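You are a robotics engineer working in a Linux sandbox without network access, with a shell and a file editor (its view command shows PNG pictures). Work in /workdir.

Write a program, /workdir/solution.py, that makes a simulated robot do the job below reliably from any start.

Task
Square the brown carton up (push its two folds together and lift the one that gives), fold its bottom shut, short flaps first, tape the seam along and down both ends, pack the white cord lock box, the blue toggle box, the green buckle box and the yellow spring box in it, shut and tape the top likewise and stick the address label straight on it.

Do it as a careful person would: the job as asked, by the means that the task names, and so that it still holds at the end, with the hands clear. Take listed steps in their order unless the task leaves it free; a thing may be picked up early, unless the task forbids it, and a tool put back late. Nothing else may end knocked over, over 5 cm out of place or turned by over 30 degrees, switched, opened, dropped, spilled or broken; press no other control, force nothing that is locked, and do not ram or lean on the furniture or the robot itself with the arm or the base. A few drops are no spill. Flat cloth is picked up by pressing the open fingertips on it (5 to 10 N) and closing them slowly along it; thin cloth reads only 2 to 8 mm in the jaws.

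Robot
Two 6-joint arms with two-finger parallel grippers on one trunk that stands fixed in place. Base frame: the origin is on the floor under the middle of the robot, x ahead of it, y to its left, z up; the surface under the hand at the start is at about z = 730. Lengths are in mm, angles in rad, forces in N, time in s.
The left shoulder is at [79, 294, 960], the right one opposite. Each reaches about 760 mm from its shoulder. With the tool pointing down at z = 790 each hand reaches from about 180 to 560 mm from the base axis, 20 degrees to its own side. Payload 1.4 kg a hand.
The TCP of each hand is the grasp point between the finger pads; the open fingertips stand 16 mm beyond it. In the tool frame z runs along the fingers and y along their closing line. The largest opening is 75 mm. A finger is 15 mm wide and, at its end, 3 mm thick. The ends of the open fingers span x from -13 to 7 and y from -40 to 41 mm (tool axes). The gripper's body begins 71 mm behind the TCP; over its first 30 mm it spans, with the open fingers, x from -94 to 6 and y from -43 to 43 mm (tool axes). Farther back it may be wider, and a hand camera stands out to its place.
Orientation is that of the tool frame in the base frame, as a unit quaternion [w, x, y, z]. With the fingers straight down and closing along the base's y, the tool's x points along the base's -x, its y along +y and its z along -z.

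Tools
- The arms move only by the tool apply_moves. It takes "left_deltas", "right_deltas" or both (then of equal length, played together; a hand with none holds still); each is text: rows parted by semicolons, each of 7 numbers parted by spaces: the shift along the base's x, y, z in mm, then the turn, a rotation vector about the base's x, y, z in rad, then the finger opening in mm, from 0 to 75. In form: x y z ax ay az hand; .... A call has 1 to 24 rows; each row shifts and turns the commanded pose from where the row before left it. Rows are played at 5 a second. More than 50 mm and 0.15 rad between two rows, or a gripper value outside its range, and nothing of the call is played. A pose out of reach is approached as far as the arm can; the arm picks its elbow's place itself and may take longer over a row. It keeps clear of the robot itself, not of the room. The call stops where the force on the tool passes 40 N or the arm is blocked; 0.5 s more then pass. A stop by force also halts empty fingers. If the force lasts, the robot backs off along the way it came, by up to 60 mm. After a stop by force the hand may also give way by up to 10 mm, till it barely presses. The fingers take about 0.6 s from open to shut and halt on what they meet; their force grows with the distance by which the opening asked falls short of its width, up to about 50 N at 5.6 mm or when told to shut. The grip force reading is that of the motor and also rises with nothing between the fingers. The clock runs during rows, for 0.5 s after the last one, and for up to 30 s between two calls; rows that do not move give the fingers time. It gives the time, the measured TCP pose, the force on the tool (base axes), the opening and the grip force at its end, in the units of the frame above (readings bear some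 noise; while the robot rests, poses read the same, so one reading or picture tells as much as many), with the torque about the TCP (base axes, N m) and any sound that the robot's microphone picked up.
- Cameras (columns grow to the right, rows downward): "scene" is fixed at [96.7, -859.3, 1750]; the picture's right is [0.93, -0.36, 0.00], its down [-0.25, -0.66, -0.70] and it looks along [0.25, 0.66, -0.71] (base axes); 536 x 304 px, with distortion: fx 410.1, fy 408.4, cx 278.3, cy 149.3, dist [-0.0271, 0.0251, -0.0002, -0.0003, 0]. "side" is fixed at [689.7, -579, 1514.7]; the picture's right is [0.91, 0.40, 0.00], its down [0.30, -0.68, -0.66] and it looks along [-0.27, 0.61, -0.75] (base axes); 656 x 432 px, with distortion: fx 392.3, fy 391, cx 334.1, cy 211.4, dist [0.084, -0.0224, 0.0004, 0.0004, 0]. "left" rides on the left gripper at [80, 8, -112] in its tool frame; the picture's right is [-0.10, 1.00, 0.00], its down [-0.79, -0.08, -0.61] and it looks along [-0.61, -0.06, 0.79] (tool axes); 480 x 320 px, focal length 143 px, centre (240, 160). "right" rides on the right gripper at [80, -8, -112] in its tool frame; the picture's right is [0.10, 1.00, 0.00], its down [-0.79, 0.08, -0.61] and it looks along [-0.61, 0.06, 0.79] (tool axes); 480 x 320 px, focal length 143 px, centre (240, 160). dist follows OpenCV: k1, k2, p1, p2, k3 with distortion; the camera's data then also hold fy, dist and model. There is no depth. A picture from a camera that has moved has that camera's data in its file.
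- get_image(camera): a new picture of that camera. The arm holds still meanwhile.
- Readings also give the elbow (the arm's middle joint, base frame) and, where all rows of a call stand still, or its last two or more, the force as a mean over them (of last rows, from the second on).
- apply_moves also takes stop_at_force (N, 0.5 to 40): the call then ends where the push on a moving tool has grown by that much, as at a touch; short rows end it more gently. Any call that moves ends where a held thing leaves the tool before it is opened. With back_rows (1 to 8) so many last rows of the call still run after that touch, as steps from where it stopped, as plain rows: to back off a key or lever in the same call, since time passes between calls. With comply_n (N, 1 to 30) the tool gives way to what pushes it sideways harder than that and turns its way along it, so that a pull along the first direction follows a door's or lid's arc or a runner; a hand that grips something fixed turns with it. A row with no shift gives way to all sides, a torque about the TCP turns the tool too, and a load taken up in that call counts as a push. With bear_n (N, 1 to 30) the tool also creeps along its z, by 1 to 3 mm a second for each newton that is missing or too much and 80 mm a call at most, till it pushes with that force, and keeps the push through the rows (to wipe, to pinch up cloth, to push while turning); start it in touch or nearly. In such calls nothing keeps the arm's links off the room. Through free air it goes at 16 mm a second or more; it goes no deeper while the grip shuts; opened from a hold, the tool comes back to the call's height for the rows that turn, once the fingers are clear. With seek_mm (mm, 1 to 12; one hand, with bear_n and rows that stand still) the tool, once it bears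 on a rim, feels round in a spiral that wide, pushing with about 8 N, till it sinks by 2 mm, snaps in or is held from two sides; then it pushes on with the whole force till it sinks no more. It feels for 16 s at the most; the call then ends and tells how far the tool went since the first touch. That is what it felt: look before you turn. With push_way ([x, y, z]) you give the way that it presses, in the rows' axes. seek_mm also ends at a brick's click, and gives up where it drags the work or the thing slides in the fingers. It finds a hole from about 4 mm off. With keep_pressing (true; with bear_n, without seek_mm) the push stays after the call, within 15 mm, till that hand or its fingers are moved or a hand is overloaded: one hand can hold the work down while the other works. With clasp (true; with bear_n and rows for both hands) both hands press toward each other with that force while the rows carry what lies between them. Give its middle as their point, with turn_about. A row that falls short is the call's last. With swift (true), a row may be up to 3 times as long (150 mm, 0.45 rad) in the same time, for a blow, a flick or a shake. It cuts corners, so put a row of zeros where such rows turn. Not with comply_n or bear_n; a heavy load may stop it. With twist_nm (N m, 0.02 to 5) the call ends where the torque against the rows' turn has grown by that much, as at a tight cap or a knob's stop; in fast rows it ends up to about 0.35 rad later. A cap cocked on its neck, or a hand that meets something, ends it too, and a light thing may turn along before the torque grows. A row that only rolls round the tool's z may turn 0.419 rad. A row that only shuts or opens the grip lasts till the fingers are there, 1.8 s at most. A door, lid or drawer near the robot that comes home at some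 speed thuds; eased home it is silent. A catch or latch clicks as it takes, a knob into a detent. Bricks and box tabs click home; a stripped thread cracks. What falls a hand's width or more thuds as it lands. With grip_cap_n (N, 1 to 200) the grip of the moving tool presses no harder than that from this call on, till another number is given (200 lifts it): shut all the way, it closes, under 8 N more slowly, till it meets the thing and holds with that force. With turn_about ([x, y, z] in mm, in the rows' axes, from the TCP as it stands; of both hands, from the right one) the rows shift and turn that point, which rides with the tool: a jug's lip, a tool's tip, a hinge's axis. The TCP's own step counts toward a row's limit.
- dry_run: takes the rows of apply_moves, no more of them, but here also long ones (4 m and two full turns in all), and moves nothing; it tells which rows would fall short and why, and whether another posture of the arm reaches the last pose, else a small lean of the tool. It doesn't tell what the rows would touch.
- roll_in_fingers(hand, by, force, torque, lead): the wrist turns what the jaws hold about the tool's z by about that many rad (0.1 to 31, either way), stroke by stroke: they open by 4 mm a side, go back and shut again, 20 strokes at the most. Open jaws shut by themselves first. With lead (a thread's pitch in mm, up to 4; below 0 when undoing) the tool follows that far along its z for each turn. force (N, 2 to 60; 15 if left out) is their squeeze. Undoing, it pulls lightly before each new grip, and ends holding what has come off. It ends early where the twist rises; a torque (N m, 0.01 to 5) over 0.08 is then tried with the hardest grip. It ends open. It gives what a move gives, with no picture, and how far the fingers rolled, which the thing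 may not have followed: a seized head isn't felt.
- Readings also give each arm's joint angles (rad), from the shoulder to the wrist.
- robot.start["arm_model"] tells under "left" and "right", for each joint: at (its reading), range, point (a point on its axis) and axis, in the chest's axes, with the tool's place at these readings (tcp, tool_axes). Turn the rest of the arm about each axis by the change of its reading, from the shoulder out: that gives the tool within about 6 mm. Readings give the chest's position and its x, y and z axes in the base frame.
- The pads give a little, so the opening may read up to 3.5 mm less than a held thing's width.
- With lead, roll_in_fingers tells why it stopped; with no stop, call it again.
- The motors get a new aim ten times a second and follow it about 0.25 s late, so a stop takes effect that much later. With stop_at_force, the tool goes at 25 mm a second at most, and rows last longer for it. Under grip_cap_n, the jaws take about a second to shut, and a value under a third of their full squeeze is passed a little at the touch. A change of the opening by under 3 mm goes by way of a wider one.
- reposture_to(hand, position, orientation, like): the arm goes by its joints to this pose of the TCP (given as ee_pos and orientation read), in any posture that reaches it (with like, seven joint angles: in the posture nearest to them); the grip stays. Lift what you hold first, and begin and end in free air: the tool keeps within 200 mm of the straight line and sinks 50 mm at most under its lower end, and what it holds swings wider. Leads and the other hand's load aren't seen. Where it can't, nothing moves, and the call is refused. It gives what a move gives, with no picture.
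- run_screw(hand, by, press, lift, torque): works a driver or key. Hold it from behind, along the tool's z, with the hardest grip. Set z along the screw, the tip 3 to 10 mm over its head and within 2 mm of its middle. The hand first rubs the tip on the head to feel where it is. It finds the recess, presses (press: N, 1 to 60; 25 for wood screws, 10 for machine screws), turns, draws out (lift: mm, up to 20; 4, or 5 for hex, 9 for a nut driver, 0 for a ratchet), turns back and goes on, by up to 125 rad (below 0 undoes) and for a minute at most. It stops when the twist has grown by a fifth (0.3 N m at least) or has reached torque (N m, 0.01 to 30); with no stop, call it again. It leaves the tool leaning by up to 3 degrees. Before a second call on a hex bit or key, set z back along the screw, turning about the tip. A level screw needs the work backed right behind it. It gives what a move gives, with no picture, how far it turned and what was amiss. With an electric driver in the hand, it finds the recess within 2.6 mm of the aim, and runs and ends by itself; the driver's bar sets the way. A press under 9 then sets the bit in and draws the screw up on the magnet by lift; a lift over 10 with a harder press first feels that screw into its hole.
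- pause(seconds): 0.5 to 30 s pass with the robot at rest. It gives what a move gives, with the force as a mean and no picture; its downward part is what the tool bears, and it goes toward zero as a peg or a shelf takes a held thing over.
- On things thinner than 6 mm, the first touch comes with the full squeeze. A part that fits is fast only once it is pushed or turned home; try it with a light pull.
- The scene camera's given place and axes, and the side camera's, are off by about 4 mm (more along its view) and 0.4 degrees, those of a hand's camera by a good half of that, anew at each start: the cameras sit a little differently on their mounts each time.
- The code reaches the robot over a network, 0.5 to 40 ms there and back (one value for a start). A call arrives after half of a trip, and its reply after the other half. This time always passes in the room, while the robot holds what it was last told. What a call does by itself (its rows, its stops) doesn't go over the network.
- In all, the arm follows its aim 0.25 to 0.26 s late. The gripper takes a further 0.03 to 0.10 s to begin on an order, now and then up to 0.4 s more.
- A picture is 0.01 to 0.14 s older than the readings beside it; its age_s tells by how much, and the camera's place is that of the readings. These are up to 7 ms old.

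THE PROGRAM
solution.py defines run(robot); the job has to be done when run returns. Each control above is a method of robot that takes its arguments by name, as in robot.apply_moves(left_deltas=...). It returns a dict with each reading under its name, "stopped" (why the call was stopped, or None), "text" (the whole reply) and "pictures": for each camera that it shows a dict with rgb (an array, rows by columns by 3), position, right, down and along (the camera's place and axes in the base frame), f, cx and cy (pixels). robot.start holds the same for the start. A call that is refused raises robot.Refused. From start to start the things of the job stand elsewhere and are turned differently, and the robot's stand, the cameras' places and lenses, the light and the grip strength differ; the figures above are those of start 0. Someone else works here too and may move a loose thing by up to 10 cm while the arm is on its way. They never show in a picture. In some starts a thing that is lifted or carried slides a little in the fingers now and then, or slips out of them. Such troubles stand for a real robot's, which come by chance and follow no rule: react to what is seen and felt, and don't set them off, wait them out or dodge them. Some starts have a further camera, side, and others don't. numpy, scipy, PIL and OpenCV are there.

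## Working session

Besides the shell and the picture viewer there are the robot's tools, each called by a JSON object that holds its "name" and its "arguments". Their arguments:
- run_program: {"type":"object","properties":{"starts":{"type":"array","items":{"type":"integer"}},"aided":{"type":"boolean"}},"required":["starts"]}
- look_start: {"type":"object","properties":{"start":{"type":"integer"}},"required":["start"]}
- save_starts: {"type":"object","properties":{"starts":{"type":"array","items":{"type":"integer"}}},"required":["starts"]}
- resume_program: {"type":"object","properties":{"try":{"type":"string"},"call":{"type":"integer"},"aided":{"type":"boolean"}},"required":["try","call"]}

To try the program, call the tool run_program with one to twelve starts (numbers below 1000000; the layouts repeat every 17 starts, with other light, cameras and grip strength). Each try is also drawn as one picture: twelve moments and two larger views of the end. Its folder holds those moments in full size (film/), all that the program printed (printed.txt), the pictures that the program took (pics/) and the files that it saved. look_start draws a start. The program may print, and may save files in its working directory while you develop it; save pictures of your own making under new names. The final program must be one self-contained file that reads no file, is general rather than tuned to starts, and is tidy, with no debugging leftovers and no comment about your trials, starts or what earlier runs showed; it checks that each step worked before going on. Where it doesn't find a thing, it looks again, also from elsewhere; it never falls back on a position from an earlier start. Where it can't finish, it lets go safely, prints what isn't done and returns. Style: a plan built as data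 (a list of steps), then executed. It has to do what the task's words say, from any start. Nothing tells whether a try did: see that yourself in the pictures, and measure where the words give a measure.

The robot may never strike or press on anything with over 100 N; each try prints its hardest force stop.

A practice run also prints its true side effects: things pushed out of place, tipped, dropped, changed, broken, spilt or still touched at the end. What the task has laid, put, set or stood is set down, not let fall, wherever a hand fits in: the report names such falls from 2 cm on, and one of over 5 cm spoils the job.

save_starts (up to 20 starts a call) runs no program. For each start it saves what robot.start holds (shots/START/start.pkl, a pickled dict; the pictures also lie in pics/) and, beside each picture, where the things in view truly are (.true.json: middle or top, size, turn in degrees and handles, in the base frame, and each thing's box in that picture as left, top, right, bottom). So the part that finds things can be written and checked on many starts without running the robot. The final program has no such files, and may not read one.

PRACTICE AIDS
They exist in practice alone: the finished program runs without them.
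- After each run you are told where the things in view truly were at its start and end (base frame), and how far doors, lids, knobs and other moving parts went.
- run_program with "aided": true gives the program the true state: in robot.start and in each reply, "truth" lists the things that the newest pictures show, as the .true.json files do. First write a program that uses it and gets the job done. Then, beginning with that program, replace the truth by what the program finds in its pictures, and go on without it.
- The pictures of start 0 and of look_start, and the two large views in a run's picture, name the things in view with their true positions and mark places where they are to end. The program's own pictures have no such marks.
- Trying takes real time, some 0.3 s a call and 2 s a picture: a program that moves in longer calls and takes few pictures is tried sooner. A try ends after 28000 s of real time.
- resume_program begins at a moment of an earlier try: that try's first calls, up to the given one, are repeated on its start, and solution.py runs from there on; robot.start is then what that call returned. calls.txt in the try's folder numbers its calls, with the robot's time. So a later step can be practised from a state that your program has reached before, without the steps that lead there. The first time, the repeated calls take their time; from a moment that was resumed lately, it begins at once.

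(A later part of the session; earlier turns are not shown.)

```bash
cd /workdir; ls; wc -l src/*.py dev.py solution.py
```

```text
__pycache__
dev.py
lib0.py
pics
runs
shots
solution.py
src
start0
tools
v
  168 src/a_base.py
  146 src/b_arm.py
  142 src/c_things.py
  229 src/d_motion.py
  354 src/f_holds.py
  360 src/g_steps.py
   87 dev.py
   22 solution.py
 1508 total
```

```bash
cd /workdir; cat src/a_base.py src/b_arm.py src/c_things.py
```

```text
"""Erect, tape, pack, close and label a carton with two arms.

The job is the list PLAN at the end of this file. Every step looks at what it is
about to touch, picks hand poses that the arms can reach without hitting anything,
moves, and looks again to see that it worked.

Lengths are in mm, forces in N. Poses are 4 x 4 matrices in the base frame. Angles
are in degrees, except joint angles and rotation vectors, which are in radians.
"""
import collections
import copy
import functools
import itertools

import cv2
import numpy as np
from numpy.linalg import inv, norm
from scipy import sparse
from scipy.sparse import csgraph
from scipy.spatial.transform import Rotation

X, Y, Z = np.eye(3)
HANDS = ("left", "right")
OTHER = {"left": "right", "right": "left"}
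SIGN = {"left": -1, "right": 1}


class Trouble(Exception):
    """Something did not go as it should."""


# ---------------------------------------------------------------------------
# Geometry
# ---------------------------------------------------------------------------

def vec(*values):
    return np.array(values, float)


def unit(v):
    return v / np.maximum(norm(v, axis=-1, keepdims=True), 1e-12)


def sin(angle):
    return np.sin(np.radians(angle))


def cos(angle):
    return np.cos(np.radians(angle))


def wrap(angle, period=360):
    return (angle + period / 2) % period - period / 2


def heading(angle):
    return vec(cos(angle), sin(angle), 0)


def azimuth(v):
    return np.degrees(np.arctan2(v[..., 1], v[..., 0]))


def shift(x=0, y=0, z=0):
    """Translation; the arguments may be arrays."""
    offset = np.stack(np.broadcast_arrays(x, y, z), -1)
    pose = np.zeros(offset.shape[:-1] + (4, 4)) + np.eye(4)
    pose[..., :3, 3] = offset
    return pose


def turn(axis, angle):
    """Rotation about "x", "y" or "z"; the angle may be an array."""
    i, j = {"x": (1, 2), "y": (2, 0), "z": (0, 1)}[axis]
    pose = np.zeros(np.shape(angle) + (4, 4)) + np.eye(4)
    pose[..., i, i] = pose[..., j, j] = cos(angle)
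    pose[..., j, i] = sin(angle)
    pose[..., i, j] = -pose[..., j, i]
    return pose


def spot(x, y, z, yaw):
    return shift(x, y, z) @ turn("z", yaw)


def twist(six):
    """Pose made of a shift and a rotation vector."""
    pose = shift(*six[:3])
    pose[:3, :3] = Rotation.from_rotvec(six[3:6]).as_matrix()
    return pose


def rotation_vector(matrix):
    return Rotation.from_matrix(matrix[..., :3, :3]).as_rotvec()


def origin(pose):
    return pose[..., :3, 3]


def yaw_of(pose):
    return azimuth(pose[..., :3, 0])


def carry(pose, points):
    """Points (..., n, 3) given in a frame, expressed outside it."""
    return points @ np.swapaxes(pose[..., :3, :3], -1, -2) + pose[..., None, :3, 3]


def point_of(pose, x=0, y=0, z=0):
    return pose[..., :3, :3] @ vec(x, y, z) + origin(pose)


def moved(pose, offset):
    return shift(*np.moveaxis(np.asarray(offset, float), -1, 0)) @ pose


def blend(a, b, share):
    """The pose that lies this share of the way from a to b."""
    step = inv(a) @ b
    return a @ twist(share * np.r_[origin(step), rotation_vector(step)])


def apart(a, b):
    """Distance and angle between two poses."""
    step = inv(a) @ b
    return norm(origin(step)), np.degrees(norm(rotation_vector(step)))


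def pointing(direction, lean, roll=0):
    """Tool orientation: fingers down, then swung by lean toward an azimuth."""
    return turn("z", direction) @ turn("y", 180 - np.asarray(lean)) @ turn("z", roll)


def combinations(*values):
    """All combinations of the given values, as one flat array for each."""
    return [grid.ravel().astype(float) for grid in np.meshgrid(*values, indexing="ij")]


def block(low, high, pose=np.eye(4)):
    """A cuboid between two corners, as (pose of its middle, half sizes)."""
    low, high = vec(*low), vec(*high)
    return pose @ shift(*(low + high) / 2), abs(high - low) / 2


def block_distance(points, blocks):
    """Signed distance from each point to the nearest of the cuboids."""
    flat = points.reshape(-1, 3).T.astype(np.float32)
    nearest = np.full(flat.shape[1], 1e3, np.float32)
    for pose, half in blocks:
        back = inv(pose).astype(np.float32)
        beyond = abs(back[:3, :3] @ flat + back[:3, 3:]) - half[:, None].astype(np.float32)
        outside = np.sqrt((np.maximum(beyond, 0) ** 2).sum(0))
        nearest = np.minimum(nearest, outside + np.minimum(beyond.max(0), 0))
    return nearest.reshape(points.shape[:-1])


def ball_distance(a, b):
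    """Least gap between two sets of balls, each given as (..., n, [x, y, z, radius])."""
    p, q = a[..., :3], b[..., :3]
    squared = (p * p).sum(-1)[..., None] + (q * q).sum(-1)[..., None, :] \
        - 2 * p @ np.swapaxes(q, -1, -2)
    return (np.sqrt(abs(squared)) - a[..., 3:] - b[..., None, :, 3]).min((-1, -2))


def carry_balls(pose, balls):
    centres = carry(pose, balls[..., :3])
    return np.concatenate([centres, np.zeros_like(centres[..., :1]) + balls[..., 3:]], -1)


# ---------------------------------------------------------------------------
# The arms: kinematics, softness and bulk
# ---------------------------------------------------------------------------

ARM_BASE = {"left": shift(60, 300, 960), "right": shift(60, -300, 960)}
LINKS = np.array([[0, 0, 0], [20, 0, 0], [0, 0, 264], [-60, 0, 245], [0, 0, 74], [0, 0, 0]], float)
JOINT_AXES = "zyyyxz"
WRIST_TO_TCP = vec(44, 0, 166.4)
JOINT_LOW = vec(-2.52, -1.48, 0.09, -1.48, 0.09, -2.0)
JOINT_HIGH = vec(2.96, 2.0, 2.99, 1.48, 3.05, 2.0)
STIFFNESS = vec(80, 80, 80, 10, 10, 10)                 # N m / rad, of the motors
FLEX = vec(0.6, 0.55, 0.65, 5.5, 9.9, 8.0) * 1e-3       # rad / N m, not in the readings
PLAY = vec(0, 0, 0, 1.5, 1.4, 1.3) * 1e-3               # rad, taken up under load
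SWING_PLAY = 2.65e-3                                    # rad that the first joint trails
DRAG = vec(5, 10, 10, 8.5, 9, 8) * 1e-3                 # rad that friction holds back
TIP = 16                                                # fingertips beyond the TCP
TIP_CORNERS = np.array([[x, y, TIP] for x in (-11, 5) for y in (-3, 3)], float)
OPEN = 75

# The bulk of an arm as balls: x, y, z, radius.
LINK_BALLS = {
    1: [[0, 0, z, 42] for z in (0, 66, 132, 198, 264)],
    2: [[-35, 0, 15, 44]] + [[-60, 0, z, 37] for z in (50, 100, 150, 200)],
    3: [[0, 0, 0, 40], [0, 0, 38, 34], [0, 0, 74, 35], [-45, 0, 74, 35], [-72, 0, 74, 35]],
}
PALM_BALLS = ([[x, y, -80, 19] for x in (-76, -44, -10) for y in (-26, 26)]
              + [[-44, 0, -105, 32], [-44, 0, -135, 32], [-78, 0, -100, 18]]
              + [[x, 0, -124, 9] for x in (0, 20, 40, 60)] + [[86, 0, -122, 22]])
FINGER_BALLS = ([[x, 17, -62, 17] for x in (-80, -56, -32, -7)]
                + [[x, 9, -40, 13] for x in (-52, -28, -4)]
                + [[x, 5, -20, 9] for x in (-30, -15, 0)]
                + [[x, 3, -3, 6] for x in (-15, 1)] + [[x, 1.5, 12, 4] for x in (-8, 2)])
BODY_BALLS = sum(map(len, LINK_BALLS.values())) + len(PALM_BALLS) + 2 * (len(FINGER_BALLS) - 4)

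# Where the tool is to be, its opening, and the force that it is to exert at a point of its own.
Aim = collections.namedtuple("Aim", "pose gap force at", defaults=(0, np.zeros(3), vec(0, 0, TIP)))


def hand_balls(gap):
    """The balls of a hand in the tool frame; the fingertips come last."""
    fingers = [[x, side * (y + gap / 2), z, r] for x, y, z, r in FINGER_BALLS for side in (-1, 1)]
    return np.array(PALM_BALLS + fingers, float)


class Arm:
    def __init__(self, hand):
        self.hand = hand
        self.signs = np.where([1, 0, 0, 0, 1, 1], SIGN[hand], 1)
        self.base = ARM_BASE[hand]          # where the arm truly stands
        self.offset = np.zeros(6)           # true joint angles less their readings
        self.mount = None                   # the camera in the tool frame
        self.reading = None
        self.command = None                 # the pose that the robot was last told
        self.sure = False                   # whether that pose is known exactly
        self.lead = np.zeros(6)             # how far the command runs ahead, against friction
        self.aim = Aim(None, OPEN)
        self.held = None                    # a Thing whose pose is in the tool frame

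    def frames(self, q):
        """The frames of the six links and of the tool."""
        angles = np.degrees(q - vec(0, 0, 0, 0, np.pi / 2, 0)) * self.signs
        frames = [self.base]
        for k, axis in enumerate(JOINT_AXES):
            link = turn(axis, angles[..., k])
            link[..., :3, 3] = LINKS[k]
            frames.append(frames[-1] @ link)
        return frames[1:] + [frames[-1] @ shift(*WRIST_TO_TCP)]

    def tool(self, q):
        return self.frames(q)[-1]

    def told(self, q):
        """The pose that the robot, with its own model, takes these joint angles for."""
        q = np.clip(q, JOINT_LOW + 0.005, JOINT_HIGH - 0.005)
        return ARM_BASE[self.hand] @ inv(self.base) @ self.tool(q)

    def solve(self, pose):
        """Joint angles for tool poses, and how far (rad) they are from any limit."""
        pose = inv(self.base) @ pose
        wrist = point_of(pose, *-WRIST_TO_TCP)
        swing = azimuth(wrist)
        local = turn("z", -swing) @ pose
        pitch = (np.arctan2(local[..., 0, 2], local[..., 2, 2]) + 0.5) % (2 * np.pi) - 0.5
        out = norm(wrist[..., :2], axis=-1) - LINKS[1, 0] - LINKS[4, 2] * np.sin(pitch)
        up = wrist[..., 2] - LINKS[4, 2] * np.cos(pitch)
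        span, upper, fore = np.hypot(out, up), norm(LINKS[2]), norm(LINKS[3])
        bend = np.arccos(np.clip((span ** 2 - upper ** 2 - fore ** 2) / (2 * upper * fore), -1, 1))
        shoulder = np.arctan2(out, up) - np.arctan2(fore * np.sin(bend), upper + fore * np.cos(bend))
        elbow = bend - np.arctan2(LINKS[3, 0], LINKS[3, 2])
        q = self.signs * np.stack([np.radians(swing), shoulder, elbow, pitch - shoulder - elbow,
                                   -np.arcsin(np.clip(local[..., 1, 2], -1, 1)),
                                   np.arctan2(local[..., 1, 0], local[..., 1, 1])], -1)
        q[..., 4] += np.pi / 2
        spare = np.minimum(q - self.offset - JOINT_LOW, JOINT_HIGH - q + self.offset).min(-1)
        return q, np.minimum(spare, (upper + fore - span - 6) / 200)

    def torques(self, frames, point, force, joints=6):
        """Torques (N m) that a force at a point of the arm puts on its first joints."""
        axes = np.stack([frames[k][..., :3, "xyz".index(a)] for k, a in enumerate(JOINT_AXES)], -2)
        levers = point[..., None, :] - np.stack([origin(frame) for frame in frames[:6]], -2)
        moments = np.cross(levers, force[..., None, :])
        return (axes * moments).sum(-1) * self.signs * (np.arange(6) < joints) / 1000

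    def load(self, frames, aim):
        """Torques from the push and from what the hand holds."""
        torque = self.torques(frames, point_of(frames[6], *aim.at), -aim.force)
        if self.held:
            middle = point_of(frames[6] @ self.held.pose, *self.held.middle)
            torque = torque + self.torques(frames, middle, -self.held.weight * Z)
        return torque

    def give(self, frames, load=0):
        """How far the joints give beyond their readings, under weight and load."""
        torque = (load + self.torques(frames, point_of(frames[6], -40, 0, -100), -9 * Z)
                  + self.torques(frames, origin(frames[3]), -10 * Z, 3)
                  + self.torques(frames, origin(frames[2]), -12 * Z, 2))
        return FLEX * torque + PLAY * np.tanh(torque / 0.03)

    def angles(self):
        """The true joint angles."""
        q = self.reading + self.offset
        frames = self.frames(q)
        q[0] -= SWING_PLAY * np.clip(2 * self.lead[0] / DRAG[0], -1, 1)
        return q + self.give(frames, self.load(frames, self.aim))

    def pose(self):
        return self.tool(self.angles())

    def settings(self, aim):
        """For an aim: what the joints will read, and what they must be told."""
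        q = self.solve(aim.pose)[0]
        frames = self.frames(q)
        load = self.load(frames, aim)
        reading = q - self.offset - self.give(frames, load)
        return reading, reading - load / STIFFNESS

    def balls(self, q, gap, held=None):
        """The bulk of the arm, the hand and what it holds, in this order."""
        frames = self.frames(q)
        parts = [carry_balls(frames[k], np.array(balls, float)) for k, balls in LINK_BALLS.items()]
        parts.append(carry_balls(frames[6], hand_balls(gap)))
        if held:
            parts.append(carry_balls(frames[6] @ held.pose, held.balls))
        return np.concatenate(parts, -2)


# ---------------------------------------------------------------------------
# The things of the job, as the program knows them
# ---------------------------------------------------------------------------

TABLE = 730
ROBOT_BODY = [block((-80, -425, 820), (182, 425, 893)), block((-68, -33, 893), (-2, 33, 1700)),
              block((-25, -75, 0), (125, 75, 820))]

CARD = 3.5
HALF_LENGTH, HALF_WIDTH = 110, 75           # inside the carton
LONG_HINGE, SHORT_HINGE = 45.5, 42          # creases, from the carton's middle
FLAP = 76
END, TOP = HALF_LENGTH + CARD, LONG_HINGE + CARD / 2
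SHORT_SIDES, LONG_SIDES = (0, 2), (1, 3)    # side k of the carton faces 90 k degrees

BOX_HALF = vec(47.5, 25, 18)
BOXES = ("white cord lock box", "blue toggle box", "green buckle box", "yellow spring box")

ROLLER, ROLLER_RADIUS = vec(141, -51, 0), 12.5
ROLL, ROLL_RADIUS = vec(36, 8, 0), 55
LABEL_HALF = vec(57, 38, 0.3)


class Thing:
    """A rigid thing: cuboids for keeping clear of it, balls for carrying it."""

    def __init__(self, pose, shape, balls=(), weight=0, middle=(0, 0, 0)):
        self.pose, self.shape = pose, shape
        self.balls, self.weight, self.middle = np.array(balls, float), weight, vec(*middle)

    def blocks(self):
        return [(self.pose @ pose, half) for pose, half in self.shape]

    def points(self, spacing=30):
        """Points spread through the thing."""
        grids = [combinations(*(np.linspace(-h, h, int(2 * h / spacing) + 2) for h in half))
                 for _, half in self.blocks()]
        return np.vstack([carry(pose, np.transpose(grid)) for (pose, _), grid in zip(self.blocks(), grids)])

    def at(self, pose, **changes):
        """A copy that stands elsewhere."""
        twin = copy.copy(self)
        vars(twin).update(changes, pose=pose)
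        return twin


class Carton(Thing):
    """x runs along the seam and z along the creases between the walls.

    skew is 0 when it is square and -90 when it lies flat. flaps[0] are the four
    flaps at the +z end and flaps[1] the others, each 0 when straight and 90 when shut.
    """

    def __init__(self, pose, skew):
        super().__init__(pose, [], weight=1)
        self.skew, self.flaps = skew, np.zeros((2, 4))

    def wall(self, side):
        """Frame in the middle of a wall, x pointing outward."""
        facing, lean = self.pose @ turn("z", 180 * (side // 2)), turn("z", -self.skew)
        if side in SHORT_SIDES:
            return facing @ shift(HALF_LENGTH) @ lean @ shift(CARD / 2)
        return facing @ shift(*point_of(lean, y=HALF_WIDTH)) @ turn("z", 90) @ shift(CARD / 2)

    def flap(self, side, angle, end=0):
        """Frame in the middle of a flap's crease: z along the flap, x out of its outer face."""
        height = SHORT_HINGE if side in SHORT_SIDES else LONG_HINGE
        return self.wall(side) @ turn("x", 180 * end) @ shift(z=height) @ turn("y", -angle)

    def blocks(self):
        plates = []
        for side in range(4):
            short = side in SHORT_SIDES
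            wide, high = (HALF_WIDTH, SHORT_HINGE) if short else (HALF_LENGTH, LONG_HINGE)
            plates.append((self.wall(side), vec(CARD / 2, wide, high)))
            for end in np.flatnonzero(~np.isnan(self.flaps[:, side])):
                plates.append((self.flap(side, self.flaps[end, side], end) @ shift(z=FLAP / 2),
                               vec(CARD / 2, wide - (3.5 if short else 2), FLAP / 2)))
        return plates

    def folded(self, changes):
        """A copy with some of the upper flaps at other angles, or left out (nan)."""
        flaps = self.flaps.copy()
        for side, angle in changes.items():
            flaps[0, side] = angle
        return self.at(self.pose, flaps=flaps)

    def shut(self):
        return self.folded(dict.fromkeys(range(4), 90))

    def opened(self, angle):
        """A copy, lying on wall 3 as this one does, with the short walls raised to an angle."""
        twin = self.at(self.pose, skew=angle - 90)
        return twin.at(self.wall(3) @ inv(twin.wall(3)) @ twin.pose)

    def upright(self):
        """The same carton, described so that z does not point down."""
        if self.pose[2, 2] > -0.5:
            return self
        return self.at(self.pose @ turn("x", 180), skew=-self.skew, flaps=self.flaps[::-1, [0, 3, 2, 1]])


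def make_box(pose):
    balls = [[x, y, 0, 19] for x in (-32, -11, 11, 32) for y in (-9, 9)]
    return Thing(pose, [block(-BOX_HALF, BOX_HALF)], balls, 1)


def make_gun(pose):
    """x runs from the handle to the head, z is up when it lies on the table."""
    shape = [block((-155, -29, -17), (-20, -5, 17)), block((-20, -48, -29), (92, 64, 29)),
             block((80, -65, -29), (155, -15, 29))]
    balls = ([[x, -17, 0, 19] for x in (-140, -115, -90, -65, -40)]
             + [[*(ROLL + 28 * heading(a)), 33] for a in range(0, 360, 60)]
             + [[x, y, z, 16] for x, y in ((100, -35), (122, -36), (140, -50)) for z in (-14, 14)])
    return Thing(pose, shape, balls, 4.5, (22, 0, 0))


def make_label(pose):
    balls = [[x, y, 0, 8] for x in (-50, -25, 0, 25, 50) for y in (-32, 0, 32)]
    return Thing(pose, [block(-LABEL_HALF, LABEL_HALF)], balls)


def make_feeder(label_pose):
    return Thing(label_pose, [block((-32, -55, -75), (84, 55, -1))])


def make_stand(pose):
    """The instruction card; the frame is on the table under the middle of its lower edge."""
    return Thing(pose, [block((0, -212, 0), (195, 212, 6)),
                        block((-4, -212, 0), (20, 212, 312), turn("y", 30))])


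def make_table(pose, depth, width):
    """The frame is in the middle of the near edge. Nothing may reach beyond the far edges."""
    half = width / 2
    table = Thing(pose, [block((0, -half, -40), (depth, half, 0))])
    room = Thing(pose, [block((-600, half + 20, -700), (depth, half + 300, 900)),
                        block((depth, -half, -700), (depth + 300, half, 900)),
                        block((200, -half - 400, -700), (depth, -half - 30, 320))])
    return table, room
```

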